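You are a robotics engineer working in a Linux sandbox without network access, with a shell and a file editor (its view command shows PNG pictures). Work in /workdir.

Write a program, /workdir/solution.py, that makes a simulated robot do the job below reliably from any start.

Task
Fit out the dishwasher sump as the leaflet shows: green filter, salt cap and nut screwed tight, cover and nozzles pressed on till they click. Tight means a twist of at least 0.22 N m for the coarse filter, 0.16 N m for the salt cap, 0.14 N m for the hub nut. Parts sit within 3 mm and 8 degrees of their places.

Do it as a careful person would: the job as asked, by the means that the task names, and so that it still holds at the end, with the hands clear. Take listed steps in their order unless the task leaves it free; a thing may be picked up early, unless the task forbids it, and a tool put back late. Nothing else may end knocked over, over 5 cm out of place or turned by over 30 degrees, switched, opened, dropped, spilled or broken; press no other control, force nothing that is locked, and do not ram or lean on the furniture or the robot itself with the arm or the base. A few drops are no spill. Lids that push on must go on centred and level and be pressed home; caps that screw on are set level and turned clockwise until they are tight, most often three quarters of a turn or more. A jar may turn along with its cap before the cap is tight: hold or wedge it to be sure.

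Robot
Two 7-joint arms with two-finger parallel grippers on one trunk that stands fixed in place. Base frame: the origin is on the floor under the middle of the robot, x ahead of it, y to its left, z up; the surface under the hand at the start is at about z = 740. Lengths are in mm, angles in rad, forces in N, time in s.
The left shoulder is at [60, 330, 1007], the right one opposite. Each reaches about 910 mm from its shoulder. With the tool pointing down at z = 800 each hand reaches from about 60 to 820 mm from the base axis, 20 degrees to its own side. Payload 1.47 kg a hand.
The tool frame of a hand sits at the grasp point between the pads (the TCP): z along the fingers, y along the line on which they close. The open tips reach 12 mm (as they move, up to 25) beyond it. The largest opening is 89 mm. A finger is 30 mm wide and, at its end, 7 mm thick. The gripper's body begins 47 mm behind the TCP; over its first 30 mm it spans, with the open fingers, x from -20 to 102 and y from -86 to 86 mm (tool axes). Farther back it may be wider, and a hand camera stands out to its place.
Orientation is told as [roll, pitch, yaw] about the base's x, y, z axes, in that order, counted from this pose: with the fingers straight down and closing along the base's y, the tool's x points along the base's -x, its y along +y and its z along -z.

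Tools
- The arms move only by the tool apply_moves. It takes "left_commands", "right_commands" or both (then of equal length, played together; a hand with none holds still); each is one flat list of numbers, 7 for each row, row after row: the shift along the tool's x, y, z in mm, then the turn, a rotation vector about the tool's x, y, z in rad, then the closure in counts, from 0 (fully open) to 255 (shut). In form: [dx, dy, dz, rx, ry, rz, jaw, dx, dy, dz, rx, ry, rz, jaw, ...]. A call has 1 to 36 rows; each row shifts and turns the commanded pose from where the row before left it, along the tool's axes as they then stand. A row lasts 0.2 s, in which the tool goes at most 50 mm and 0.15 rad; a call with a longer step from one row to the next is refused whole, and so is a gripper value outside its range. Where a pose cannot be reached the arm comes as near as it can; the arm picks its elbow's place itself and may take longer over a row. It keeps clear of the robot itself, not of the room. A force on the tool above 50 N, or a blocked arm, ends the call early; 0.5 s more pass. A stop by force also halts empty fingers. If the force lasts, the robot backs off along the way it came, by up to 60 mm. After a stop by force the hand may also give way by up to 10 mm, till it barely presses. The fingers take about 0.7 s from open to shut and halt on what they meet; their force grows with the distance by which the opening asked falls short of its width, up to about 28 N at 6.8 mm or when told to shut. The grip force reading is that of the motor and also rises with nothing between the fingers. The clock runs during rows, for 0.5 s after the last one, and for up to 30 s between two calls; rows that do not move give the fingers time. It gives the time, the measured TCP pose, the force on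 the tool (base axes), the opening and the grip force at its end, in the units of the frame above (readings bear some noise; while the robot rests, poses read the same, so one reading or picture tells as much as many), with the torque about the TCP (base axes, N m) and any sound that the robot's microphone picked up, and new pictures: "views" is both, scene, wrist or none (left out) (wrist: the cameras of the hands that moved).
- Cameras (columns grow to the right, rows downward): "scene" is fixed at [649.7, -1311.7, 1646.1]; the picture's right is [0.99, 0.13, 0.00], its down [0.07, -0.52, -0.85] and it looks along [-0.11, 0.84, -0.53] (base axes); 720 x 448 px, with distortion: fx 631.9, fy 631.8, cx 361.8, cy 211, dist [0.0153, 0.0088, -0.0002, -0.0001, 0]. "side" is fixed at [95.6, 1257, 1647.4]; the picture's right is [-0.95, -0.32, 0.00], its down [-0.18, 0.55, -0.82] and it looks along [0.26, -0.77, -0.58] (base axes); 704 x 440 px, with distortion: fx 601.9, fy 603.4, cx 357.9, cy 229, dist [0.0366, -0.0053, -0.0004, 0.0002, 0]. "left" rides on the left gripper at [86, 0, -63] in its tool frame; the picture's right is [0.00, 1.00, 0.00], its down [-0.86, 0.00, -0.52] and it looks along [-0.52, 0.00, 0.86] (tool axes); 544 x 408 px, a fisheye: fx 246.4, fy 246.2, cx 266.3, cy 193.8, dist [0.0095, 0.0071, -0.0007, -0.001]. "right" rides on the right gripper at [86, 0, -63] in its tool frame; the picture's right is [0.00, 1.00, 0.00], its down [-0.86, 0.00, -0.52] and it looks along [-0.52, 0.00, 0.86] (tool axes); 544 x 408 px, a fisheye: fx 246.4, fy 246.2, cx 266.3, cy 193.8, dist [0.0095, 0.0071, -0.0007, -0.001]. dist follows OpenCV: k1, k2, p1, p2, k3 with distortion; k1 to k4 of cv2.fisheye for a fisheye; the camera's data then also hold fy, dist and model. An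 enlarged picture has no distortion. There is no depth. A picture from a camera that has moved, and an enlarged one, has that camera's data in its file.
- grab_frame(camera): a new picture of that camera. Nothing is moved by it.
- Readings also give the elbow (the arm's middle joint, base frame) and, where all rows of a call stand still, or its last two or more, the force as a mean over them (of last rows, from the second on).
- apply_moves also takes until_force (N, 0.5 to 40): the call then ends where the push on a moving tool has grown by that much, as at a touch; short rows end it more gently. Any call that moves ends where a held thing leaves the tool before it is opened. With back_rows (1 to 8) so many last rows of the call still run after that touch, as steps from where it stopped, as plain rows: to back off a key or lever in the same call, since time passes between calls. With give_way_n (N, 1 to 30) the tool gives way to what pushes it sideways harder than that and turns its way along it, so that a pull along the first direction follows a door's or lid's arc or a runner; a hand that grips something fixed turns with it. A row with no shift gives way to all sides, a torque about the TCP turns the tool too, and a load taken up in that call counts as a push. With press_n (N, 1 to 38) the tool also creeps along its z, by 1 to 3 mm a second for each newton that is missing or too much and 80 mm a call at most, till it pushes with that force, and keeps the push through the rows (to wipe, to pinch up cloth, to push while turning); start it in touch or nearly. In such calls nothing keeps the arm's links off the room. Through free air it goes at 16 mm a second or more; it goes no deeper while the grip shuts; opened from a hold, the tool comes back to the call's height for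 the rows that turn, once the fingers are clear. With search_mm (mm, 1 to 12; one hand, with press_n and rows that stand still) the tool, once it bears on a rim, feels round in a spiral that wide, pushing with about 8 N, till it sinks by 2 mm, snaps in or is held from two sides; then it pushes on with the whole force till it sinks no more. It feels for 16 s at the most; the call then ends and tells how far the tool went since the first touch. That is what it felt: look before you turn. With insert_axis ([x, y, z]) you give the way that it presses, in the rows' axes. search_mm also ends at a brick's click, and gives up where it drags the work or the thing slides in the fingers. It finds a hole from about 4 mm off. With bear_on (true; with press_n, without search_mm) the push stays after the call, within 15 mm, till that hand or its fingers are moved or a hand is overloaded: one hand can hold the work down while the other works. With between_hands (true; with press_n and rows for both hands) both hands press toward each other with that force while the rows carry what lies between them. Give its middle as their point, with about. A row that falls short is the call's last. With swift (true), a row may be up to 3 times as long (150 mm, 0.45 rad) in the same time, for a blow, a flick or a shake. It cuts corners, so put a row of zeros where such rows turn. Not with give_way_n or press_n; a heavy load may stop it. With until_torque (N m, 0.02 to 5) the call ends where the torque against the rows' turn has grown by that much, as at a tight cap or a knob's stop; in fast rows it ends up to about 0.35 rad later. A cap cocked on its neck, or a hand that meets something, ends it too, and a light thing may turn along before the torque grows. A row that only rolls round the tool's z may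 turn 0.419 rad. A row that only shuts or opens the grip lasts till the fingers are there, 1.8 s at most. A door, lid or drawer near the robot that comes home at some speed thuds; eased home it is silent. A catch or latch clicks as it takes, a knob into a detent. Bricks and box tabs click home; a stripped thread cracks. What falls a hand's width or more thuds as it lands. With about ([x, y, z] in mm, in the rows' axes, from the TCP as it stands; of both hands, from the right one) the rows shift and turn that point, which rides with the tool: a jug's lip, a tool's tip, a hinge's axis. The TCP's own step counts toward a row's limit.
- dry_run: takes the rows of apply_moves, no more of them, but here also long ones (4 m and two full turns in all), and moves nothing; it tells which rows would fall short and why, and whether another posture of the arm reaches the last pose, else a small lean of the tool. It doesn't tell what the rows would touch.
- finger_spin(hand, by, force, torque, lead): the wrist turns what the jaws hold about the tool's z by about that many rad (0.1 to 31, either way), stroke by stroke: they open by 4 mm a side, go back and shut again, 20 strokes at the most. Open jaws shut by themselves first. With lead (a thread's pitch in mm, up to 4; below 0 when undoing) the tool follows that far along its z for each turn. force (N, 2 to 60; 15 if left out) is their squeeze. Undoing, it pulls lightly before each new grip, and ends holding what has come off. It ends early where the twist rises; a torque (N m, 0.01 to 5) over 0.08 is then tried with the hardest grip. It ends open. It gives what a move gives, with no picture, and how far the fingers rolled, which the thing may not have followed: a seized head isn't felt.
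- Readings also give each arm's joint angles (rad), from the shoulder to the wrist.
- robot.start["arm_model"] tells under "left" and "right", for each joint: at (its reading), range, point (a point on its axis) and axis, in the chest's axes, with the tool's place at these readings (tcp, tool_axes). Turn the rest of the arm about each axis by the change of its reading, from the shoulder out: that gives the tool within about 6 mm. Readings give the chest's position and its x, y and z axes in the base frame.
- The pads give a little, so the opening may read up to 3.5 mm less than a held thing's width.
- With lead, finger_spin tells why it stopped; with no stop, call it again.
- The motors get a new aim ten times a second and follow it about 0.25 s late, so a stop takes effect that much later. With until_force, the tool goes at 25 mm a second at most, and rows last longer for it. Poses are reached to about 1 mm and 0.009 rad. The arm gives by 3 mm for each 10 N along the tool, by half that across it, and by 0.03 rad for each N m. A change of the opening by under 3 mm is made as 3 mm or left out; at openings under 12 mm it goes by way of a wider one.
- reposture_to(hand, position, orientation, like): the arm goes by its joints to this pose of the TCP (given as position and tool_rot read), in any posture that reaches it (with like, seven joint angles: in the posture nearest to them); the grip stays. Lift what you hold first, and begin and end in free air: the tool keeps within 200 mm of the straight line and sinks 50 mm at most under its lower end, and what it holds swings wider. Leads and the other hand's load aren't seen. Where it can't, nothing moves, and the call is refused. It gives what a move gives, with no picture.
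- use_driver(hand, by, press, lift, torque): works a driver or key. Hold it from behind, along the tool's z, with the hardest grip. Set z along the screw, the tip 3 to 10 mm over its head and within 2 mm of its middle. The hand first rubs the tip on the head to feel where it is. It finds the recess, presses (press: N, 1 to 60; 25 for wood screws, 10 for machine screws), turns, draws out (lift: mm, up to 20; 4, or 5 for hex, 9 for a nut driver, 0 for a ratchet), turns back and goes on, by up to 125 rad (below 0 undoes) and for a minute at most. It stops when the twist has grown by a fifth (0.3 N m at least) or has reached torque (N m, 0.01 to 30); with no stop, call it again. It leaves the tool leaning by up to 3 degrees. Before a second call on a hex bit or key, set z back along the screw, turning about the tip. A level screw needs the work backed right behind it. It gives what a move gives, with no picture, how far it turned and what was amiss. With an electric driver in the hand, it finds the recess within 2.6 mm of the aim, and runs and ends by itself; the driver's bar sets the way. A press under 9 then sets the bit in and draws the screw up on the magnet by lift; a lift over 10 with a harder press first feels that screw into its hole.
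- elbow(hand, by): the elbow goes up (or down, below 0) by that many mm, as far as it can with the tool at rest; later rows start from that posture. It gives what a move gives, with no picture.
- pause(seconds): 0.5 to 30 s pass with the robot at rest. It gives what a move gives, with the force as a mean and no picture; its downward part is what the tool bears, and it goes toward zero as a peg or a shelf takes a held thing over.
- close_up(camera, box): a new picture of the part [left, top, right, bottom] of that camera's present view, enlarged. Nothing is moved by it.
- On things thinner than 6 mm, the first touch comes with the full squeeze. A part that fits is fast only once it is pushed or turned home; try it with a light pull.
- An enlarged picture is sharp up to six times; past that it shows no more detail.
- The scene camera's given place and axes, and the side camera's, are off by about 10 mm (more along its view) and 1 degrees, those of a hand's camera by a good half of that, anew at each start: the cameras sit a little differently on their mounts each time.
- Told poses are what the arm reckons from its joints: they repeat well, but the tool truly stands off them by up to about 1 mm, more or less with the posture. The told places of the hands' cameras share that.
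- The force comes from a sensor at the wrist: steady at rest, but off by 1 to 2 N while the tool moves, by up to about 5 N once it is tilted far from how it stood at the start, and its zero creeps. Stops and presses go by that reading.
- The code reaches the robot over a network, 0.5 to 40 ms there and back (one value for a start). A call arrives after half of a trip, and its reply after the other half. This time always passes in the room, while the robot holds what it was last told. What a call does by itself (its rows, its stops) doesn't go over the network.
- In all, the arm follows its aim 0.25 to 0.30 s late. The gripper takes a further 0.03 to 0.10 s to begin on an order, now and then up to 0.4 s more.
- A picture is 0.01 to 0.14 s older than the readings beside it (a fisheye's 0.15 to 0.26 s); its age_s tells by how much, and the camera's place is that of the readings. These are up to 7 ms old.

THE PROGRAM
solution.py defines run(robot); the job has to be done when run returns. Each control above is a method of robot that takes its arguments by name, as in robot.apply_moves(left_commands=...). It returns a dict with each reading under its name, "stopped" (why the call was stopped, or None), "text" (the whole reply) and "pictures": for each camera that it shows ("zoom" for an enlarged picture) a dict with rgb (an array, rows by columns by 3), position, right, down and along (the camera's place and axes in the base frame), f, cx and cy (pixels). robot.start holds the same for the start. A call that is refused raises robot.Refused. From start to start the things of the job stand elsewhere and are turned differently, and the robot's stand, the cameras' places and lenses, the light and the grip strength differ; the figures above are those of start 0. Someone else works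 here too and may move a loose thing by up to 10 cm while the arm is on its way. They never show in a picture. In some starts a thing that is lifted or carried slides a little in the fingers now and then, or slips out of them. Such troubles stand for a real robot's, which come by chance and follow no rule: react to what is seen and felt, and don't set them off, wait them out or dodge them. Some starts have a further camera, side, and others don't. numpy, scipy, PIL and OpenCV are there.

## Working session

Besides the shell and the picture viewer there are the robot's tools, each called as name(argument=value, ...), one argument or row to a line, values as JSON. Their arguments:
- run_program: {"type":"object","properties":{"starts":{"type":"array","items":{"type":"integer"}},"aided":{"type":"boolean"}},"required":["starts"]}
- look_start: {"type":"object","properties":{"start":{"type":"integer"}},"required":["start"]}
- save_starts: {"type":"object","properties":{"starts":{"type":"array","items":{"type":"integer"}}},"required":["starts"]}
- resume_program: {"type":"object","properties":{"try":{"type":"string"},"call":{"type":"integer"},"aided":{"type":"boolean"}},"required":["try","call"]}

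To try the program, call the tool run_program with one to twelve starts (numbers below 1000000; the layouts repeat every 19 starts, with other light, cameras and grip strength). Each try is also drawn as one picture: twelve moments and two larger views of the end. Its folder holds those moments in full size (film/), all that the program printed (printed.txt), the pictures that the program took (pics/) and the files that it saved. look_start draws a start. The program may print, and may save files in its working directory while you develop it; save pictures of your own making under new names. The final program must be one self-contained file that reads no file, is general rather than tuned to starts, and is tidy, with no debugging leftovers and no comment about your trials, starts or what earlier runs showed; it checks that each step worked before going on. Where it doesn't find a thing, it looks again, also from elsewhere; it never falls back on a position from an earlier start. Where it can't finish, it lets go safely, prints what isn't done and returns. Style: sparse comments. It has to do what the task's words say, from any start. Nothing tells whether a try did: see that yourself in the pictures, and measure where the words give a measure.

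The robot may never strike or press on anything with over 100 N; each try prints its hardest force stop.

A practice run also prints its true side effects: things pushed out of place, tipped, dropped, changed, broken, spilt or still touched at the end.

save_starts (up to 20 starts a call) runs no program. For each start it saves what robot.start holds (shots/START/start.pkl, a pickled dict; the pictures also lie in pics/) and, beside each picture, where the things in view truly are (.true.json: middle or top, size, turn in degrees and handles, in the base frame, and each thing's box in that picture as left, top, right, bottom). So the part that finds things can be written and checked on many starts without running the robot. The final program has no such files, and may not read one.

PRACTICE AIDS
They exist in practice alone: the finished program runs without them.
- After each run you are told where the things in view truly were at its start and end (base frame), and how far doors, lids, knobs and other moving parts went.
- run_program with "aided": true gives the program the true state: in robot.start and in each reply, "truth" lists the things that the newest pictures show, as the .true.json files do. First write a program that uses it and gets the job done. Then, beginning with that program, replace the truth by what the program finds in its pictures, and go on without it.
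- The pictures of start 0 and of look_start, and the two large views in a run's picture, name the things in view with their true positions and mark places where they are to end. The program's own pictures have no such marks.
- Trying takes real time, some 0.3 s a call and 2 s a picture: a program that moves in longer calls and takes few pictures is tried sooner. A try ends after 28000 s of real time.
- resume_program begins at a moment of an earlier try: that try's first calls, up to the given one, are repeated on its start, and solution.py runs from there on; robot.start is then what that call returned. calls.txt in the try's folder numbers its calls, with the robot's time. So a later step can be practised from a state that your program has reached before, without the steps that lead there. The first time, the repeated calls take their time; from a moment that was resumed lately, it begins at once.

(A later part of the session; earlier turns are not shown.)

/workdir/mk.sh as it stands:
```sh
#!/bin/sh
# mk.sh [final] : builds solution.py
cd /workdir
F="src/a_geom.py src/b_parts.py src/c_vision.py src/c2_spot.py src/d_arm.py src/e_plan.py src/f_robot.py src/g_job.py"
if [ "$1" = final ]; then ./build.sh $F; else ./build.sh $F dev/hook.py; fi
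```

```bash
cd /workdir && cat src/d_arm.py; cat dev/hook.py
```

```text
# ---------------------------------------------------------------- arms, grippers and their cameras

OPEN, PAD, STANDOFF = 88.7, 15.0, 30.0
MAST = np.array([-100.0, 0.0, 0.0])


class Setback(Exception):
    """A step that went wrong and may be tried again."""


class Refusal(Setback):
    """A move for which there was no way."""


def reach(width):
    """How far the fingertips stand beyond the TCP."""
    return float(np.interp(width, [0, 8, 19, 33, 47, 61, 75, OPEN], [24, 24.6, 25, 24.6, 23.1, 20.4, 17.1, 12]))


def gripper_boxes(width):
    """(low corner, high corner) of the boxes that make up a gripper, fingers first, in the tool frame."""
    tip, inner = reach(width), width / 2
    knuckle = float(np.interp(width, [0, 18, 47, OPEN], [54, 62, 75, 88]))
    side = [((-PAD, inner, tip - 12), (PAD, inner + 7, tip)),
            ((-PAD, inner, tip - 46), (PAD, inner + 13, tip - 12)),
            ((-PAD, inner + 3, tip - 62), (PAD, inner + 30, tip - 42)),
            ((-9, inner + 3, tip - 100), (9, knuckle, tip - 52))]
    fingers = [box for (x0, y0, z0), (x1, y1, z1) in side
               for box in (((x0, y0, z0), (x1, y1, z1)), ((x0, -y1, z0), (x1, -y0, z1)))]
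    return np.array(fingers + [((-22, -53, -75), (29, 53, -44)), ((-38, -53, -160), (38, 53, -75)),
                               ((-59, -30, -120), (-30, 30, -78)), ((70, -18, -100), (112, 18, -45)),
                               ((30, -12, -132), (90, 12, -90))], float)


@functools.lru_cache(None)
def gripper_points(width):
    """Points over the faces of a gripper: a fine net on its fingers, and a coarse one on the rest."""
    def net(boxes, step):
        points = []
        for low, high in boxes:
            grid = np.stack(np.meshgrid(*(np.linspace(a, b, int((b - a) / step) + 2) for a, b in zip(low, high))), -1)
            points.append(grid[((grid == low) | (grid == high)).any(-1)])
        return np.concatenate(points)

    boxes = gripper_boxes(width)
    return net(boxes[:4], 3), net(boxes[4:], 10)


def tool_down(yaw, lean=0.0):
    return turn(yaw * Z) @ turn(lean * Y) @ DOWN


def finger_shape(width, margin=1.5):
    return Shape([block((low + high)[:2] / 2, (high - low)[:2] + 2 * margin, low[2], high[2] + margin)
                  for low, high in gripper_boxes(width)[:10]], step=50)


class Chain:
    """An arm's kinematics, for many postures at a time."""

    def __init__(self, model, chest):
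        self.at, (self.low, self.high) = np.array(model["at"]), np.array(model["range"]).T
        self.axes, self.points = unit(np.array(model["axis"]) @ chest.R.T), chest(model["point"])
        self.tool = chest @ Pose(model["tcp"], Rotation.from_matrix(np.array(model["tool_axes"]).T).as_matrix())
        self.sense = np.sign(self.axes[0, 2])
        self.crosses = [np.cross(np.eye(3), axis) for axis in self.axes]

    def forward(self, q):
        R, t = np.tile(np.eye(3), (len(q), 1, 1)), np.zeros((len(q), 3))
        points, axes = np.zeros((2, len(q), 7, 3))
        turns = (q - self.at)[:, :, None, None]
        for i, K in enumerate(self.crosses):
            points[:, i], axes[:, i] = R @ self.points[i] + t, R @ self.axes[i]
            R = R @ (np.eye(3) + np.sin(turns[:, i]) * K + (1 - np.cos(turns[:, i])) * (K @ K))
            t = points[:, i] - R @ self.points[i]
        return R @ self.tool.p + t, R @ self.tool.R, points, axes

    def solve(self, places, turns, q, swivel=0.05):
        """Postures near q for these tool poses; NaN where there is none."""
        q, live = np.array(q, float), np.flatnonzero(~np.isnan(q).any(1))
        ease = np.array([1, 1, swivel, 1, 1, 1, 1])
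        for _ in range(24):
            if not len(live):
                break
            p, R, points, axes = self.forward(q[live])
            error = np.c_[(places[live] - p) / 300, Rotation.from_matrix(turns[live] @ R.transpose(0, 2, 1)).as_rotvec()]
            J = np.concatenate([np.cross(axes, p[:, None] - points) / 300, axes], 2) * ease[:, None]
            step = (J @ np.linalg.solve(J.transpose(0, 2, 1) @ J + 1e-4 * np.eye(6), error[..., None]))[..., 0] * ease
            q[live] += step / np.maximum(1, np.abs(step).max(1, keepdims=True) / 0.5)
            live = live[np.abs(error).max(1) > 2e-3]
        q[live] = np.nan
        return q

    def near(self, poses, q):
        places, turns = np.array([pose.p for pose in poses]), np.array([pose.R for pose in poses])
        return self.solve(places, turns, np.broadcast_to(q, (len(poses), 7)))

    def stops(self, start, goal, depth=3):
        """Postures by way of which the joints go to the goal while the tool keeps near a straight line."""
        places, turns = self.forward(np.linspace(start, goal, 9))[:2]
        straight = np.linspace(places[0], places[-1], 9)
        if depth and (np.linalg.norm(places - straight, axis=1).max() > 70 or (straight - places)[:, 2].max() > 20):
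            middle = self.near([Pose(straight[4], turns[4])], (start + goal) / 2)
            if self.slack(middle)[0] > 0.05:
                return self.stops(start, middle[0], depth - 1) + self.stops(middle[0], goal, depth - 1)
        return [goal]

    def limbs(self, q):
        """Points along the middle of the arm, from the elbow to the gripper."""
        places, turns, points, _ = self.forward(q)
        wrist = np.stack([places - behind * turns[:, :, 2] for behind in (240, 195)], 1)
        return np.concatenate([np.linspace(points[:, 3], points[:, 5], 6, axis=1), wrist], 1)

    def carry(self, q, points):
        """Where these points of the tool frame are in each posture."""
        places, turns = self.forward(q)[:2]
        return points @ turns.transpose(0, 2, 1) + places[:, None]

    def slack(self, q):
        """The least room to a joint limit, a stretched elbow or a straight wrist, in rad."""
        room = np.minimum(q - self.low, self.high - q).min(1)
        return np.nan_to_num(np.min([room, q[:, 3] - 0.62, q[:, 5]], 0), nan=-1)

    def postures(self, poses, margin=0.12):
        """A roomy posture for each tool pose, with the elbow up if that will do; NaN where there is none."""
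        places, turns = np.array([pose.p for pose in poses]), np.array([pose.R for pose in poses])
        wrists = places - 230 * turns[:, :, 2] - self.points[0]
        found, best = np.full((len(poses), 7), np.nan), np.full(len(poses), margin)
        for swivel, roll in itertools.product((0.0, 0.5, -0.5, 1.0, -1.0), (0.0, 1.7, -1.7)):
            todo = np.flatnonzero((best < 0.3) & (np.linalg.norm(wrists, axis=1) < 730))
            if not len(todo):
                break
            q = np.tile([0, 0.6, swivel, 1.9, roll, 1.2, 0], (len(todo), 1))
            q[:, 0] = self.sense * np.arctan2(wrists[todo, 1], wrists[todo, 0]) - swivel
            M = self.forward(q)[1].transpose(0, 2, 1) @ turns[todo]
            q[:, 6] = self.sense * np.arctan2(M[:, 1, 0] - M[:, 0, 1], M[:, 0, 0] + M[:, 1, 1])
            q = wrap(self.solve(places[todo], turns[todo], q))
            slack = self.slack(q)
            better = slack > best[todo] + 0.1 * abs(swivel)
            found[todo[better]], best[todo[better]] = q[better], slack[better]
        return found


class Lens:
    """Where a hand's camera is told to sit, where it was found to sit, and how the table looks to it."""

    def __init__(self, picture, tool):
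        self.told = Pose((86.0, 0.0, -63.4), tool.R.T @ axes_of(picture))
        self.mount, self.table = self.told, None
        self.f, self.centre = picture["f"], np.array([picture["cx"], picture["cy"]])
        self.size = np.array(picture["rgb"].shape[1::-1])

    def box(self, points):
        """The part of the fisheye picture that holds these points of the tool frame."""
        q = self.mount.local(points)
        pixels = self.centre + self.f * unit(q[:, :2]) * np.arctan2(np.hypot(q[:, 0], q[:, 1]), q[:, 2])[:, None]
        middle = (pixels.min(0) + pixels.max(0)) / 2
        half = np.clip(np.ptp(pixels, axis=0).max() / 2, 42, 140)
        middle = np.clip(middle, half, self.size - 1 - half)
        return [int(v) for v in (*(middle - half), *(middle + half))]


def axes_of(picture):
    return Rotation.from_matrix(np.c_[picture["right"], picture["down"], picture["along"]]).as_matrix()


class Hand:
    def __init__(self, robot, side, readings):
        self.robot, self.side, self.readings = robot, side, readings
        chest = Pose(readings["chest position"], np.array(readings["chest axes"]).T)
        self.chain = Chain(robot.start["arm_model"][side], chest)
        self.shoulder = self.chain.points[0]
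        self.outward = np.sign(self.shoulder[1])
        self.home = Pose((250, 520 * self.outward, 1060), tool_down(1.2 * self.outward))
        self.midway = Pose((450, 280 * self.outward, 1060), tool_down(0))
        self.offset = np.zeros(3)
        self.lens = Lens(robot.start["pictures"][side], self.pose)
        self.aim, self.jaw = self.pose, 0
        self.load, self.hold, self.clicks, self.bare, self.shunned = None, None, 0, np.zeros(3), []

    def reading(self, name):
        return np.array(self.readings[f"{self.side}_{name}"], float)

    @property
    def pose(self):
        turned = Rotation.from_euler("xyz", self.reading("tool_rot")).as_matrix()
        return Pose(self.reading("position") + self.offset, turned @ DOWN)

    @property
    def width(self):
        return float(self.reading("gripper_width"))

    @property
    def joints(self):
        return self.reading("joint angles")

    @property
    def felt(self):
        return self.reading("ft_force") - self.bare

    @property
    def twist(self):
        return self.reading("torque")[2]

    @property
    def carried(self):
        return self.pose @ self.hold.tool.inv()

    def postures(self, poses):
        """Postures for these tool poses, near the present one where that leaves room."""
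        near = self.chain.near(poses, self.joints)
        poor = np.flatnonzero((self.chain.slack(near) < 0.35) | (np.nan_to_num(np.abs(near - self.joints)).max(1) > 1.0))
        if len(poor):
            near[poor] = self.chain.postures([poses[k] for k in poor])
        return near

    def raised(self, pose, joints, level):
        """The pose lifted toward this level as far as the joints allow, and drawn in if need be: (pose, posture)."""
        poses = [pose]
        for z in np.arange(level, pose.p[2], -25)[::-1]:
            lifted = pose + (z - pose.p[2]) * Z
            wrist = lifted.p - 230 * pose.axis - self.shoulder
            excess = norm(wrist[:2]) - np.sqrt(max(700 ** 2 - wrist[2] ** 2, 0))
            poses.append(lifted + -max(excess, 0) * unit(wrist * [1, 1, 0]))
        postures = self.chain.near(poses, joints)
        top = np.argmin(np.r_[self.chain.slack(postures[1:]) > -0.1, False])
        return poses[top], postures[top] if top else joints

    def call(self, control, aim, **arguments):
        try:
            reply = getattr(self.robot, control)(**arguments)
        except self.robot.Refused as refusal:
            raise Refusal(f"the robot refused a move ({refusal})")
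        self.readings.update(reply)
        self.clicks += sum("heard" in text and ("snap" in text or "click" in text) for text in reply["text"].splitlines())
        now = self.pose
        kept = not reply["stopped"] and norm(aim.p - now.p) < 2.5 and norm(turn_of(aim.R @ now.R.T)) < 0.03
        self.aim = aim if kept else now
        if self.load and abs(self.width - self.hold.width) > 2.5:
            self.load.lost, self.hold.width = self.width < 1.5, self.width
            raise Setback(f"the {self.load.kind.name} slipped {'from' if self.load.lost else 'in'} the fingers")
        return reply["stopped"]

    def play(self, path, **options):
        """Runs the tool through these poses, one row each, and tells why it stopped early, if it did."""
        for first in range(0, len(path), 36):
            poses, rows = path[first:first + 36], []
            for before, after in zip([self.aim] + poses, poses):
                rows += [*before.local(after.p), *turn_of(before.R.T @ after.R), self.jaw]
            options[f"{self.side}_commands"] = [float(v) for v in rows]
            stopped = self.call("apply_moves", poses[-1], **options)
            if stopped or self.aim is not poses[-1]:
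                return stopped

    def move(self, goal, pace=45.0, **options):
        return self.play(line(self.aim, goal, pace), **options)

    def go(self, *poses, pace=45.0):
        """Moves through free air, and makes sure that it got there."""
        path = [step for start, goal in zip((self.aim,) + poses, poses) for step in line(start, goal, pace)]
        if self.play(path):
            raise Setback(f"the {self.side} hand was stopped on its way")
        if norm(self.pose.p - poses[-1].p) > 2.5:
            self.move(poses[-1], pace)
        if norm(self.pose.p - poses[-1].p) > 8:
            raise Setback(f"the {self.side} hand fell short of its goal")

    def tare(self):
        self.bare = self.reading("ft_force")

    def bear(self, force, shift=0 * Z, give=0.12):
        """One short step toward pushing straight down with this force, giving way sideways by `give` mm for each N."""
        side = self.felt * [1, 1, 0]
        aim = self.aim + (shift + give * side * (norm(side) > 1) - np.clip(0.35 * (force - self.felt[2]), -6, 2.5) * Z)
        if not self.play([aim]):
            self.aim = aim

    def sink(self, seat, force, beyond=3.0):
        """Goes down toward the height `seat` till something clicks, or till this force takes it no further."""
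        clicks, stalls = self.clicks, 0
        for _ in range(70):
            before = self.pose.p[2]
            if self.clicks > clicks or before < seat - beyond or stalls >= (1 if before < seat + 1.5 and force < 10 else 4):
                break
            self.bear(force + 2)
            stalls = stalls + 1 if self.felt[2] > force and before - self.pose.p[2] < 0.4 else 0

    def ease_off(self):
        for _ in range(8):
            if self.felt[2] > 1.5 or norm(self.felt[:2]) > 2.5:
                self.bear(-1)

    def set_jaws(self, width):
        jaw = int(np.clip(round((OPEN - width) / 0.349), 0, 255))
        if jaw != self.jaw:
            self.jaw = jaw
            self.play([self.aim])

    def rest(self, seconds=0.6):
        self.call("pause", self.aim, seconds=seconds)

    def glide(self, goal, joints):
        stops = self.chain.stops(self.joints, joints)
        poses = [Pose(p, R) for p, R in zip(*self.chain.forward(np.array(stops))[:2])][:-1] + [goal]
        for pose, like in zip(poses, stops):
            orientation = Rotation.from_matrix(pose.R @ DOWN.T).as_euler("xyz")
            if self.call("reposture_to", pose, hand=self.side, position=(pose.p - self.offset).tolist(),
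                         orientation=orientation.tolist(), like=like.tolist()):
                raise Setback(f"the {self.side} arm was stopped on its way")

    def look(self, centre, radius, blinds=()):
        """An enlarged picture of a ball in the room."""
        ball = centre + circle(0 * Z, radius, radius)[0] @ swing(Z, centre - self.pose(self.lens.mount.p)).T
        picture = self.robot.close_up(camera=self.side, box=self.lens.box(self.pose.local(ball)))["pictures"]["zoom"]
        tool = Pose(self.pose.p, axes_of(picture) @ self.lens.told.R.T)
        return View(picture, tool, self.lens, [(finger_shape(self.width), tool), *blinds])


def line(start, goal, pace):
    twist = turn_of(start.R.T @ goal.R)
    n = max(1, int(np.ceil(max(norm(goal.p - start.p) / pace, norm(twist) / 0.14))))
    return [Pose(start.p + (goal.p - start.p) * k / n, start.R @ turn(twist * k / n)) for k in range(1, n)] + [goal]


# ---- development logging (not part of the final program)
import pickle, sys, os, time, json, traceback
np.set_printoptions(precision=2, suppress=True, linewidth=220)
KINDS = {k.name: k for k in FIXTURES + STEPS}
SHAPE_NAME = {id(k.shape): k.name for k in FIXTURES + STEPS}; SHAPE_NAME[id(SOCKET)] = 'socket'
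DEV = dict(calls=0, pics=0, views=[], fits=[], t0=time.process_time(), rd={})
def log(*a):
    with open('log.txt', 'a') as f: print('%4d %6.1f' % (DEV['calls'], DEV['rd'].get('time', 0)), *a, file=f)
def ps(p): return '%s tilt %.1f>%.0f yaw %.1f' % (p.p, np.degrees(angle(p.axis, Z)), np.degrees(bearing(p.axis)), np.degrees(p.yaw))
def raw(p): return p.p.copy(), p.R.copy()
class Proxy:
    def __init__(s, robot): s.r = robot; s.start = robot.start; s.Refused = robot.Refused
    def __getattr__(s, name):
        def f(**kw):
            DEV['calls'] += 1
            try: r = getattr(s.r, name)(**kw)
            except s.r.Refused as e:
                log('   REFUSED', name, e, np.array(DEV['rd'].get(str(kw.get('hand')) + '_joint angles', 0)), np.array(kw.get('like', 0)), np.array(kw.get('position', 0))); raise
            if name == 'close_up': return r
            DEV['rd'] = r
            side = kw.get('hand') or ('left' if 'left_commands' in kw else 'right' if 'right_commands' in kw else None)
            extra = [l for l in r['text'].split('\n') if not l.startswith(('time', 'head pan', 'left_', 'right_', 'chest', 'left joints', 'right joints'))]
            if side:
                opt = {k: (round(v, 2) if isinstance(v, float) else v) for k, v in kw.items() if k in ('until_force', 'until_torque', 'press_n', 'search_mm')}
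                log('      .', side[0], name[:5], len(kw.get(side + '_commands', [])) // 7, opt or '', np.array(r[side + '_position']), 'F', np.array(r[side + '_ft_force']),
                    'Tz', r[side + '_torque'][2], 'w', r[side + '_gripper_width'], ' / '.join(extra)[:200])
            elif extra: log('      .', name, ' / '.join(extra)[:200])
            return r
        return f
_look = Hand.look
def _look2(self, centre, radius, blinds=()):
    v = _look(self, centre, radius, blinds); v.n = len(DEV['views'])
    cv2.imwrite('v%03d.jpg' % v.n, v.rgb[:, :, ::-1], [cv2.IMWRITE_JPEG_QUALITY, 97, cv2.IMWRITE_JPEG_SAMPLING_FACTOR, cv2.IMWRITE_JPEG_SAMPLING_FACTOR_444])
    DEV['views'].append(dict(side=self.side, f=v.f, centre=v.centre, tool=raw(v.tool), mount=raw(self.lens.mount), told=raw(self.lens.told), width=self.width, call=DEV['calls'],
                             by=[f.name for f in traceback.extract_stack()[-6:-1]], blinds=[(SHAPE_NAME[id(s)], raw(p)) for s, p in blinds]))
    return v
Hand.look = _look2
def note_fit(by, name, start, pose, score, views):
    DEV['fits'].append(dict(by=by, name=name, start=raw(start), pose=raw(pose), score=score, views=[v.n for v in views], call=DEV['calls']))
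    c = KINDS[name].shape.centre if name in KINDS else 0 * Z
    log('    fit#%d' % (len(DEV['fits']) - 1), by, name, 'v', [v.n for v in views], 'score %.2f' % score, ps(pose), 'moved', pose(c) - start(c), np.degrees(turn_of(pose.R @ start.R.T)))
_fit = fit
def fit(shape, pose, views, *a, **k):
    r = _fit(shape, pose, views, *a, **k); by = sys._getframe(1).f_code.co_name
    if by in ('<genexpr>', '<listcomp>'): by = sys._getframe(2).f_code.co_name
    if by not in ('scored',) and (by != 'sight_arm' or r[1] > 0.3): note_fit(by, SHAPE_NAME[id(shape)], pose, r[0], r[1], views)
    return r
_best_fit = best_fit
def best_fit(kind, poses, views, *a):
    r = _best_fit(kind, poses, views, *a); note_fit(sys._getframe(1).f_code.co_name, kind.name, poses[0], r[0], r[1], views); return r
def show(x):
    if isinstance(x, Thing): return x.kind.name
    if isinstance(x, Hand): return x.side
    if isinstance(x, Kind): return x.name
    if isinstance(x, Pose): return ps(x)
    if isinstance(x, Stance): return '<%s cost %.1f %s w %.0f+%.0f q %s>' % (x.hand and x.hand.side, x.cost, ps(Pose(x.tool.p, x.tool.R @ DOWN.T)), x.width, x.gape, x.joints)
    if isinstance(x, tuple): return ' '.join(show(y) for y in x)
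    if isinstance(x, (bool, np.bool_, float)) or x is None: return str(x)
    return ''
def trace(name):
    f = getattr(Job, name)
    def g(self, *a, **k):
        log('>', name, show(a)); t = time.process_time()
        try: r = f(self, *a, **k)
        except Setback as e:
            log('  ! SETBACK in', name, e); raise
        if r is not None or time.process_time() - t > 3: log('<', name, show(r), 'cpu %.1f' % (time.process_time() - t))
        return r
    setattr(Job, name, g)
for _n in 'survey find_fixture find_parts calibrate study search settings detour pick put_down insert plug inspect screw turn_arm dislodge drag bring_out withdraw regain press_home unload'.split(): trace(_n)
_sink = Hand.sink
def _sink2(self, seat, force, *a):
    c = self.clicks; _sink(self, seat, force, *a); log('    sink', force, 'N: at %+.1f' % (self.pose.p[2] - seat), 'felt', self.felt, 'CLICK' * (self.clicks > c))
Hand.sink = _sink2
def dump(job):
    T = job.things
    state = dict(call=DEV['calls'], table=job.table, room=job.room, things=[(t.kind.name, raw(t.place), T.index(t.base) if t.base else None, t.lost) for t in T], fast=[t.fast for t in T],
                 hands=[(raw(h.lens.told), raw(h.lens.mount), h.offset, h.jaw) for h in job.hands])
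    DEV.setdefault('states', []).append(state)
    flush()
def flush():
    pickle.dump({k: DEV.get(k) for k in ('views', 'fits', 'states', 'start')}, open('dev.pkl', 'wb'))
_do = Job.do
def _do2(self, kind):
    dump(self); log('=====', kind.name, 'cpu %.0f' % (time.process_time() - DEV['t0']))
    if len(DEV['states']) > CONFIG.get('steps', 99): raise Setback('dev stop')
    if kind.name in CONFIG.get('upend', {}):
        part = min((t for t in self.things if t.kind is kind and not t.base), key=lambda t: t.lost); saved = kind.tilts
        goal = CONFIG['upend'][kind.name]; goal = goal[DROP['rng'].integers(len(goal))]
        for tilt in [np.degrees(saved[1])] + [goal] * (goal > 100):
            try:
                if not self.study(self.nearest(part.centre), part): self.search(part)
                kind.tilts = np.radians([tilt]); ok = self.shift(part); log('  UPEND', kind.name, tilt, ok, ps(part.pose))
            except Setback as e: log('  UPEND failed', e); kind.tilts = saved; self.withdraw()
            kind.tilts = saved
        print('UPENDED', kind.name, round(np.degrees(part.tilt))); part.place = Pose([*part.centre[:2], TABLE]); part.lost = True
    _do(self, kind)
Job.do = _do2
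_glide = Hand.glide
DROP = dict(rng=np.random.default_rng(), seen=set())
def _glide2(self, goal, joints):
    part = self.load
    if part and id(part) not in DROP['seen'] and CONFIG.get('drop'):
        DROP['seen'].add(id(part))
        if DROP['rng'].random() < CONFIG['drop'] * (0.5 if part.kind in NOZZLES else 1) and part.kind.name in CONFIG.get('only', KINDS):
            stops = self.chain.stops(self.joints, joints)
            path = np.concatenate([np.linspace(a, b, 24) for a, b in zip([self.joints] + stops, stops)])
            f = CONFIG.get('from', 0) + (1 - CONFIG.get('from', 0)) * DROP['rng'].random(); q = path[int(f * len(path))]
            p, R = self.chain.forward(np.array([q]))[:2]
            _glide(self, Pose(p[0], R[0]), q)
            self.load = None; self.set_jaws(self.hold.width + 12); self.rest(0.6); self.load = part
            log('  DROPPED', part.kind.name, 'f %.2f' % f, ps(self.carried)); print('DROPPED', part.kind.name, self.carried.p.round())
            self.set_jaws(0)
    _glide(self, goal, joints)
Hand.glide = _glide2
CONFIG = json.load(open('/workdir/dev/config.json'))
_run = run
def run(robot):
    robot = Proxy(robot)
    if 'resume' in CONFIG and robot.start.get('time', 0) > 1:
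        old = pickle.load(open('/workdir/runs/%s/dev.pkl' % CONFIG['resume'][0], 'rb'))
        state = [s for s in old['states'] if s['call'] == CONFIG['resume'][1]][0]
        now = robot.start; robot.start = old['start']; DEV['calls'] = state['call']
        init = Job.__init__
        def init2(self, robot):
            init(self, robot); self.hands[0].readings.update(now); self.table = state['table']; self.room = state['room']; self.unknown = TABLE
            self.things = [Thing(KINDS[n], Pose(*p)) for n, p, _, _ in state['things']]
            for t, (_, _, b, lost) in zip(self.things, state['things']): t.base, t.lost = None if b is None else self.things[b], lost
            for t, f in zip(self.things, state['fast']): t.fast = f
            for h, (told, mount, offset, jaw) in zip(self.hands, state['hands']):
                h.lens.told, h.lens.mount, h.offset, h.jaw = Pose(*told), Pose(*mount), offset, jaw; h.aim = h.pose
                h.lens.table = table_tone([type('V', (), dict(rgb=cv2.imread('/workdir/runs/%s/v%03d.jpg' % (CONFIG['resume'][0], n))[:, :, ::-1])) for n, m in enumerate(old['views'][:18]) if m['side'] == h.side])
            for n, p in CONFIG.get('put', {}).items(): self.the(KINDS[n]).put(Pose(p))
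            self.skip = sum(t.base is not None for t in self.things)
        Job.__init__ = init2; Job.get_bearings = lambda self: None
        def do3(self, kind):
            self.skip -= 1
            if self.skip < 0: _do2(self, kind)
        Job.do = do3
    DEV['start'] = robot.start
    try: _run(robot)
    except Exception:
        log(traceback.format_exc()); print(traceback.format_exc()[-1500:])
    finally:
        flush(); log('END cpu %.0f' % (time.process_time() - DEV['t0']))
```

```bash
cd /workdir && cat src/a_geom.py; ls dev; cat dev/ov.py
```

```text
import collections
import contextlib
import copy
import functools
import itertools

import cv2
import numpy as np
from scipy import ndimage
from scipy.spatial.transform import Rotation

X, Y, Z = np.eye(3)
DOWN = np.diag([-1.0, 1.0, -1.0])
TAU = 2 * np.pi


# ---------------------------------------------------------------- geometry

def unit(v):
    v = np.asarray(v, float)
    return v / (np.linalg.norm(v, axis=-1, keepdims=True) + 1e-12)


def norm(v):
    return float(np.linalg.norm(v))


def turn(v):
    return cv2.Rodrigues(np.asarray(v, float))[0]


def turn_of(R):
    return Rotation.from_matrix(R).as_rotvec()


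def angle(a, b):
    return float(np.arccos(np.clip(unit(a) @ unit(b), -1, 1)))


def swing(a, b):
    """The shortest rotation that takes direction a to direction b."""
    axis = np.cross(a, b)
    if norm(axis) < 1e-9:
        axis = np.cross(a, X if abs(a[0]) < 0.9 else Y)
    return turn(unit(axis) * angle(a, b))


def heading(a):
    return np.array([np.cos(a), np.sin(a), 0.0])


def bearing(v):
    return float(np.arctan2(v[1], v[0]))


def wrap(a, period=TAU):
    return (a + period / 2) % period - period / 2


class Pose:
    def __init__(self, p=(0, 0, 0), R=None):
        self.p = np.array(p, float)
        self.R = np.eye(3) if R is None else np.array(R, float)

    def __matmul__(self, other):
        return Pose(self(other.p), self.R @ other.R)

    def __call__(self, points):
        return np.asarray(points, float) @ self.R.T + self.p

    def __add__(self, shift):
        return Pose(self.p + shift, self.R)

    def local(self, points):
        return (np.asarray(points, float) - self.p) @ self.R

    def inv(self):
        return Pose(-self.R.T @ self.p, self.R.T)

    def turned(self, R, about):
        return Pose(about + R @ (self.p - about), R @ self.R)

    def spun(self, a):
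        return Pose(self.p, self.R @ turn(a * Z))

    @property
    def axis(self):
        return self.R[:, 2]

    @property
    def yaw(self):
        return bearing(self.R[:, 0])


def segment(a, b, step):
    a, b = np.asarray(a, float), np.asarray(b, float)
    n = max(1, int(norm(b - a) / step + 0.37))
    return a + np.outer((np.arange(n) + 0.5) / n, b - a), np.tile(unit(b - a), (n, 1))


def circle(at, r, step):
    a = np.linspace(0, TAU, max(12, int(TAU * r / step)), endpoint=False)
    ring = np.c_[np.cos(a), np.sin(a), 0 * a]
    return np.asarray(at, float) + r * ring, np.cross(Z, ring)


class Turned:
    """A solid of revolution, from its (radius, height) outline."""

    def __init__(self, outline, at=(0, 0, 0)):
        self.outline, self.at = np.array(outline, float), np.array(at, float)
        r, low, high = self.outline[:, 0].max(), self.outline[:, 1].min(), self.outline[:, 1].max()
        self.bounds = self.at + [[-r, -r, low], [r, r, high]]

    def first_hit(self, starts, rays):
        (r, z), (dr, dz) = self.outline.T, (np.roll(self.outline, -1, 0) - self.outline).T
        ox, oy, oz = (starts - self.at).T[..., None]
        ux, uy, uz = rays.T[..., None]
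        m, n = dz * r + dr * (oz - z), dr * uz
        a = dz ** 2 * (ux ** 2 + uy ** 2) - n ** 2 + 1e-12
        b = dz ** 2 * (ox * ux + oy * uy) - m * n
        root = np.sqrt(np.maximum(b * b - a * (dz ** 2 * (ox ** 2 + oy ** 2) - m ** 2), 0))
        t = np.stack([(-b - root) / a, (-b + root) / a])
        across, up = np.hypot(ox + t * ux, oy + t * uy) - r, oz + t * uz - z
        share = (across * dr + up * dz) / (dr ** 2 + dz ** 2)
        real = (t > 0) & (share >= 0) & (share <= 1) & (np.abs(across * dz - up * dr) < 0.01)
        return np.where(real, t, np.inf).min((0, 2))

    def creases(self, step):
        return [circle(self.at + z * Z, r, step) for r, z in self.outline if r > 0]

    def limbs(self, eye, step):
        e = eye - self.at
        found = []
        for (r1, z1), (r2, z2) in zip(self.outline, self.outline[1:]):
            if z2 - z1 < 1.5 or min(r1, r2) == 0:
                continue
            c = (r1 + (r2 - r1) / (z2 - z1) * (e[2] - z1)) / (np.hypot(e[0], e[1]) + 1e-9)
            for side in (-1, 1) if abs(c) < 0.97 else ():
                u = heading(bearing(e) + side * np.arccos(c))
                found.append(segment(self.at + r1 * u + z1 * Z, self.at + r2 * u + z2 * Z, step / 2))
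        return found


class Slab:
    """A convex, anticlockwise polygon extruded along z; `posts` if its upright edges are sharp."""

    def __init__(self, outline, bottom, top, posts=True):
        self.outline, self.bottom, self.top, self.posts = np.array(outline, float), bottom, top, posts
        self.bounds = np.array([[*self.outline.min(0), bottom], [*self.outline.max(0), top]])
        corners = np.c_[self.outline, np.zeros(len(self.outline))]
        sides = unit(np.cross(np.roll(corners, -1, 0) - corners, Z))
        self.normals = np.r_[sides, [Z, -Z]]
        self.offsets = np.r_[(sides * corners).sum(1), top, -bottom]

    def first_hit(self, starts, rays):
        slope = rays @ self.normals.T + 1e-12
        t = (self.offsets - starts @ self.normals.T) / slope
        enter, leave = np.where(slope < 0, t, 0).max(1), np.where(slope > 0, t, np.inf).min(1)
        return np.where(leave > enter, enter, np.inf)

    def creases(self, step):
        found = []
        for a, b in zip(self.outline, np.roll(self.outline, -1, 0)):
            found += [segment([*a, z], [*b, z], step) for z in (self.bottom, self.top)]
            if self.posts and self.top - self.bottom > 3:
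                found.append(segment([*a, self.bottom], [*a, self.top], step))
        return found

    def limbs(self, eye, step):
        return []


def block(centre, size, bottom, top, yaw=0.0):
    corners = np.array([[-1, -1], [1, -1], [1, 1], [-1, 1]]) * np.array(size) / 2 + centre
    return Slab(corners @ turn(yaw * Z)[:2, :2].T, bottom, top)


class Shape:
    """A union of solids, with the edges that a camera sees of it.

    `rims` are (x, y, z, r) of holes, and `bulk` are rough solids that only take up room.
    """

    def __init__(self, solids, rims=(), step=2.0, bulk=()):
        self.solids, self.rims, self.bulk, self.step = solids, rims, list(bulk), step
        lines = [line for solid in solids for line in solid.creases(step)]
        lines += [circle(rim[:3], rim[3], step / 2) for rim in rims]
        self.points, self.tangents = (np.concatenate(part) for part in zip(*lines))
        self.centre = (self.points.min(0) + self.points.max(0)) / 2
        self.radius = float(np.linalg.norm(self.points - self.centre, axis=1).max())
        extent = np.concatenate([self.points] + [solid.bounds for solid in solids + self.bulk])
        self.corners = np.array(list(itertools.product(*zip(extent.min(0), extent.max(0)))))

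    def first_hit(self, starts, rays):
        nearest = np.full(len(rays), np.inf)
        starts = np.broadcast_to(starts, rays.shape)
        for solid in self.solids + self.bulk:
            off = solid.bounds.mean(0) - starts
            miss = (off ** 2).sum(1) - np.maximum((off * rays).sum(1), 0) ** 2
            near = miss < ((solid.bounds[1] - solid.bounds[0]) ** 2).sum() / 4
            if near.any():
                nearest[near] = np.minimum(nearest[near], solid.first_hit(starts[near], rays[near]))
        return nearest

    def hides(self, points, eye):
        reach = np.linalg.norm(points - eye, axis=1)
        return self.first_hit(eye, (points - eye) / reach[:, None]) < reach - 0.4

    def relief(self, pose, xs, ys):
        """The height of its top over a grid; -inf beside it."""
        sky = pose.p[2] + 1000
        starts = np.stack(np.meshgrid(xs, ys, [sky], indexing="ij"), -1).reshape(-1, 3)
        depths = [self.first_hit(pose.local(some), np.tile(-pose.R[2], (len(some), 1)))
                  for some in np.array_split(starts, len(starts) // 8000 + 1)]
        return sky - np.concatenate(depths).reshape(len(xs), -1)

    def edges(self, eye):
        lines = [(self.points, self.tangents)]
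        lines += [line for solid in self.solids for line in solid.limbs(eye, self.step)]
        points, tangents = (np.concatenate(part) for part in zip(*lines))
        seen = ~self.hides(points, eye) & (np.abs((unit(points - eye) * tangents).sum(1)) < 0.95)
        return points[seen], tangents[seen]
a_geom_old.py
cal.py
config.json
ed.py
fix0.pkl
fx.py
g_parts.py
g_sump.py
geo.py
hook.py
lay0.pkl
lay1.pkl
lay10.pkl
lay11.pkl
lay12.pkl
lay13.pkl
lay14.pkl
lay15.pkl
lay16.pkl
lay17.pkl
lay18.pkl
lay2.pkl
lay3.pkl
lay4.pkl
lay5.pkl
lay6.pkl
lay7.pkl
lay8.pkl
lay9.pkl
lib0.py
lib1.py
mont.py
off.py
ov.py
rz.py
st.py
sum.sh
sv.py
svcal.pkl
tune.py
v1
x1.py
x2.py
x3.py
x30.py
x4.py
x5.py
x_lib.py
x_res.py
"""ov.py run out [-c cols] [-s size] items... ; item = fit number (all its views) or vN (bare view) or fN:k"""
import sys; from off import *; import cv2; from mont import mont
SRC=('src/a_geom.py','src/b_parts.py','src/c_vision.py','src/c2_spot.py','src/d_arm.py','src/e_plan.py','src/f_robot.py','src/g_job.py')
g=load(*SRC); Pose=g['Pose']
KINDS={k.name:k for k in g['FIXTURES']+g['STEPS']}; SH={n:k.shape for n,k in KINDS.items()}; SH['socket']=g['SOCKET']
class Run:
    def __init__(s,name):
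        s.dir=sorted(glob.glob('/workdir/runs/'+name+'*'))[-1]; s.__dict__.update(pickle.load(open(s.dir+'/dev.pkl','rb'))); s.cache={}
    def tone(s,side):
        if side not in s.cache:
            class V:
                def __init__(v,n): v.rgb=cv2.imread(s.dir+'/v%03d.jpg'%n)[:,:,::-1]
            s.cache[side]=g['table_tone']([V(n) for n,m in enumerate(s.views[:18]) if m['side']==side])
        return s.cache[side]
    def view(s,n,lens=None):
        m=s.views[n]
        class L: mount=Pose(*m["mount"]); told=Pose(*m["told"]); table=s.tone(m["side"])
        tool=Pose(*m['tool'])
        v=g['View'](dict(f=m['f'],cx=m['centre'][0],cy=m['centre'][1],rgb=cv2.imread(s.dir+'/v%03d.jpg'%n)[:,:,::-1]),tool,lens or L,[(g['finger_shape'](m['width']),tool)]+[(SH[a],Pose(*p)) for a,p in m['blinds']])
        v.n=n; v.side=m['side']; return v
def draw(v,items,text=''):
    im=v.rgb[:,:,::-1].copy()
    for shape,pose in items:
        P,_=v.edges(shape,pose)
        for u in v.project(pose(P)): cv2.circle(im,tuple(int(x) for x in u*16),12,(255,0,255),-1,cv2.LINE_AA,4)
    im=cv2.rotate(im,cv2.ROTATE_180)
    cv2.putText(im,text,(3,14),0,0.5,(0,0,0),3);cv2.putText(im,text,(3,14),0,0.5,(0,255,255),1)
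    return im
if __name__=='__main__':
    a=sys.argv[1:]; r=Run(a[0]); out=a[1]; a=a[2:]; kw=dict(cols=4)
    while a[0].startswith('-'):
        kw[{'-c':'cols','-s':'size'}[a[0]]]=int(a[1]); a=a[2:]
    ims=[]
    for it in a:
        if it[0]=='v':
            lo,_,hi=it[1:].partition('-'); ims+=[draw(r.view(n),[],'v%d'%n) for n in range(int(lo),int(hi or lo)+1)]
        else:
            f=r.fits[int(it.split(':')[0])]; vs=f['views'] if ':' not in it else [f['views'][int(it.split(':')[1])]]
            ims+=[draw(r.view(n),[(SH[f['name']],Pose(*f['pose']))],'#%s %s v%d %.2f'%(it,f['by'],n,f['score'])) for n in vs]
    mont(ims,out,label=False,**kw)
```

```bash
cd /workdir; ls -d runs/*_start{31,50,69,88,107,126,145,164} 2>/dev/null; for d in runs/*_start{50,69,145}; do [ -f $d/log.txt ] && { echo $d; grep -n "board with collars" $d/log.txt | tail -2 | cut -c1-220; grep -n -A1 "> pick teal" $d/log.txt | grep pick | cut -c1-200; }; done; grep -l "met something" runs/*/printed.txt; ls shots | head -40 | tr '\n' ' '
```

```text
runs/038_start31
runs/044_start50
runs/047_start69
runs/049_start107
runs/054_start126
runs/057_start145
runs/059_start164
runs/044_start50
80: 123  169.6     fit#5 spot board with collars v [13, 10] score 1.35 [ 502.46 -343.58  738.52] tilt 0.4>122 yaw -4.4 moved [-1.57  0.48 -1.48] [   0.35   -0.58 -179.36]
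81: 123  169.6     fit#6 spot board with collars v [4, 5, 1] score 1.05 [492.96 344.36 737.27] tilt 0.1>-118 yaw 175.0 moved [ 0.95  0.35 -2.73] [ 0.07 -0.04  0.04]
188: 186  301.5 > pick teal nozzle <left cost 0.3 [362.33 -95.52 767.11] tilt 0.0>120 yaw 31.1 w 18+12 q [ 0.95  0.47  0.    2.03 -0.    0.63 -1.65]>
runs/047_start69
64: 109  146.6     fit#5 spot board with collars v [5, 4, 1] score 1.04 [492.39 344.81 737.2 ] tilt 0.7>-76 yaw 175.1 moved [ 0.41  0.71 -2.8 ] [0.64 0.15 0.1 ]
65: 109  146.6     fit#6 spot board with collars v [13, 10] score 1.33 [ 503.47 -345.87  737.93] tilt 0.9>115 yaw -3.7 moved [-0.59  0.24 -2.07] [ -0.58   1.21 179.64]
142: 144  247.4 > pick teal nozzle <left cost 0.3 [361.36 -94.53 766.37] tilt 0.0>148 yaw 32.4 w 18+12 q [ 0.95  0.47  0.    2.04 -0.    0.63 -1.62]>
731: 686  864.7 > pick teal nozzle <right cost 0.0 [ 382.2  -139.86  765.93] tilt 0.0>0 yaw -179.9 w 18+12 q [ 0.43  0.11  0.09  2.6  -0.03  0.43  0.55]>
912: 850 1135.4 > pick teal nozzle <right cost 2.5 [ 395.84 -139.11  766.89] tilt 3.9>1 yaw -179.2 w 18+12 q [0.51 0.17 0.   2.5  0.06 0.53 0.44]>
987: 916 1200.9 > pick teal nozzle <right cost 5.1 [ 409.49 -300.93  778.84] tilt 40.1>-136 yaw -135.7 w 18+12 q [-0.08 -0.02  0.    2.79  1.82  0.52 -2.57]>
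1017: 940 1241.5 > pick teal nozzle <right cost 0.6 [ 382.21 -142.72  766.02] tilt 0.0>178 yaw -175.7 w 18+12 q [ 0.56  0.11 -0.04  2.6   0.01  0.43  0.44]>
1042: 961 1273.1 > pick teal nozzle <left cost 1.8 [ 362.98 -139.88  766.96] tilt 4.2>-179 yaw 0.8 w 18+12 q [ 1.01  0.55 -0.    1.91 -0.1   0.64 -2.03]>
1120:1031 1349.6 > pick teal nozzle <right cost 1.3 [ 609.92 -375.75  775.21] tilt 3.9>-75 yaw 105.1 w 18+12 q [-0.1   0.55  0.    1.87  0.09  0.75  1.14]>
1194:1097 1414.1 > pick teal nozzle <right cost 3.4 [ 517.73 -497.51  766.23] tilt 0.0>-176 yaw 93.7 w 22+12 q [-0.34  0.39 -0.01  2.18  0.01  0.58  1.15]>
1215:1115 1439.8 > pick teal nozzle <right cost 1.3 [ 593.18 -392.66  774.96] tilt 3.9>30 yaw -149.6 w 18+12 q [-0.12  0.53  0.01  1.9  -0.07  0.77 -0.59]>
runs/057_start145
66: 108  143.0     fit#6 spot board with collars v [13, 10] score 1.38 [ 502.77 -344.26  737.4 ] tilt 0.3>147 yaw -4.4 moved [-1.26 -0.24 -2.6 ] [   0.36   -0.24 -179.36]
67: 108  143.0     fit#7 spot board with collars v [5, 4, 1] score 1.08 [492.3  344.75 737.61] tilt 0.4>31 yaw 175.0 moved [ 0.34  0.78 -2.39] [-0.19  0.31  0.04]
145: 144  225.9 > pick teal nozzle <left cost 0.3 [362.19 -94.91 767.48] tilt 0.0>19 yaw 30.7 w 18+12 q [ 0.95  0.47  0.    2.03  0.    0.64 -1.65]>
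789: 728  891.2 > pick teal nozzle <right cost 0.0 [ 383.17 -140.32  767.07] tilt 0.0>0 yaw -179.9 w 18+12 q [ 0.61  0.11 -0.08  2.6   0.02  0.43  0.51]>
987: 907 1187.2 > pick teal nozzle <right cost 2.5 [ 396.96 -140.02  768.01] tilt 4.1>-0 yaw 180.0 w 18+12 q [0.5  0.16 0.   2.5  0.07 0.54 0.45]>
1065: 973 1248.9 > pick teal nozzle <right cost 4.2 [ 409.3  -300.08  778.34] tilt 40.1>-137 yaw -137.1 w 18+12 q [-0.07 -0.02  0.    2.79  1.86  0.51 -2.58]>
1095: 997 1289.0 > pick teal nozzle <right cost 1.4 [ 460.01 -417.4   775.73] tilt 4.1>-90 yaw 90.0 w 18+12 q [-0.16  0.18 -0.07  2.45  0.16  0.53  1.2 ]>
1171:1063 1351.3 > pick teal nozzle <right cost 1.3 [ 609.25 -376.74  776.42] tilt 4.1>-76 yaw 104.1 w 18+12 q [-0.1   0.54 -0.01  1.87  0.1   0.75  1.14]>
1250:1131 1413.8 > pick teal nozzle <right cost 3.3 [ 516.2  -490.85  770.05] tilt 20.1>92 yaw 92.4 w 22+12 q [-0.26  0.36  0.    2.24 -0.69  0.54  1.87]>
1277:1153 1443.2 > pick teal nozzle <right cost 1.3 [ 593.65 -392.57  775.9 ] tilt 4.2>29 yaw -151.1 w 18+12 q [-0.12  0.53  0.01  1.9  -0.07  0.78 -0.56]>
runs/047_start61/printed.txt
runs/048_start64/printed.txt
runs/054_start126/printed.txt
runs/058_start152/printed.txt
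runs/059_start159/printed.txt
runs/059_start169/printed.txt
runs/063_start183/printed.txt
0 1 10 11 12 13 14 15 16 17 18 2 3 4 5 6 7 8 9 
```

```bash
cd /workdir && cat runs/054_start126/printed.txt | tail -4; ./mk.sh && cat dev/config.json
```

```text
The coarse filter is tight at 0.44 N m.
Setback: the bearing ring slipped from the fingers.
The hub nut is tight at 0.34 N m.
Setback: the fingers met something beside the teal nozzle.
2143 solution.py
{}
```

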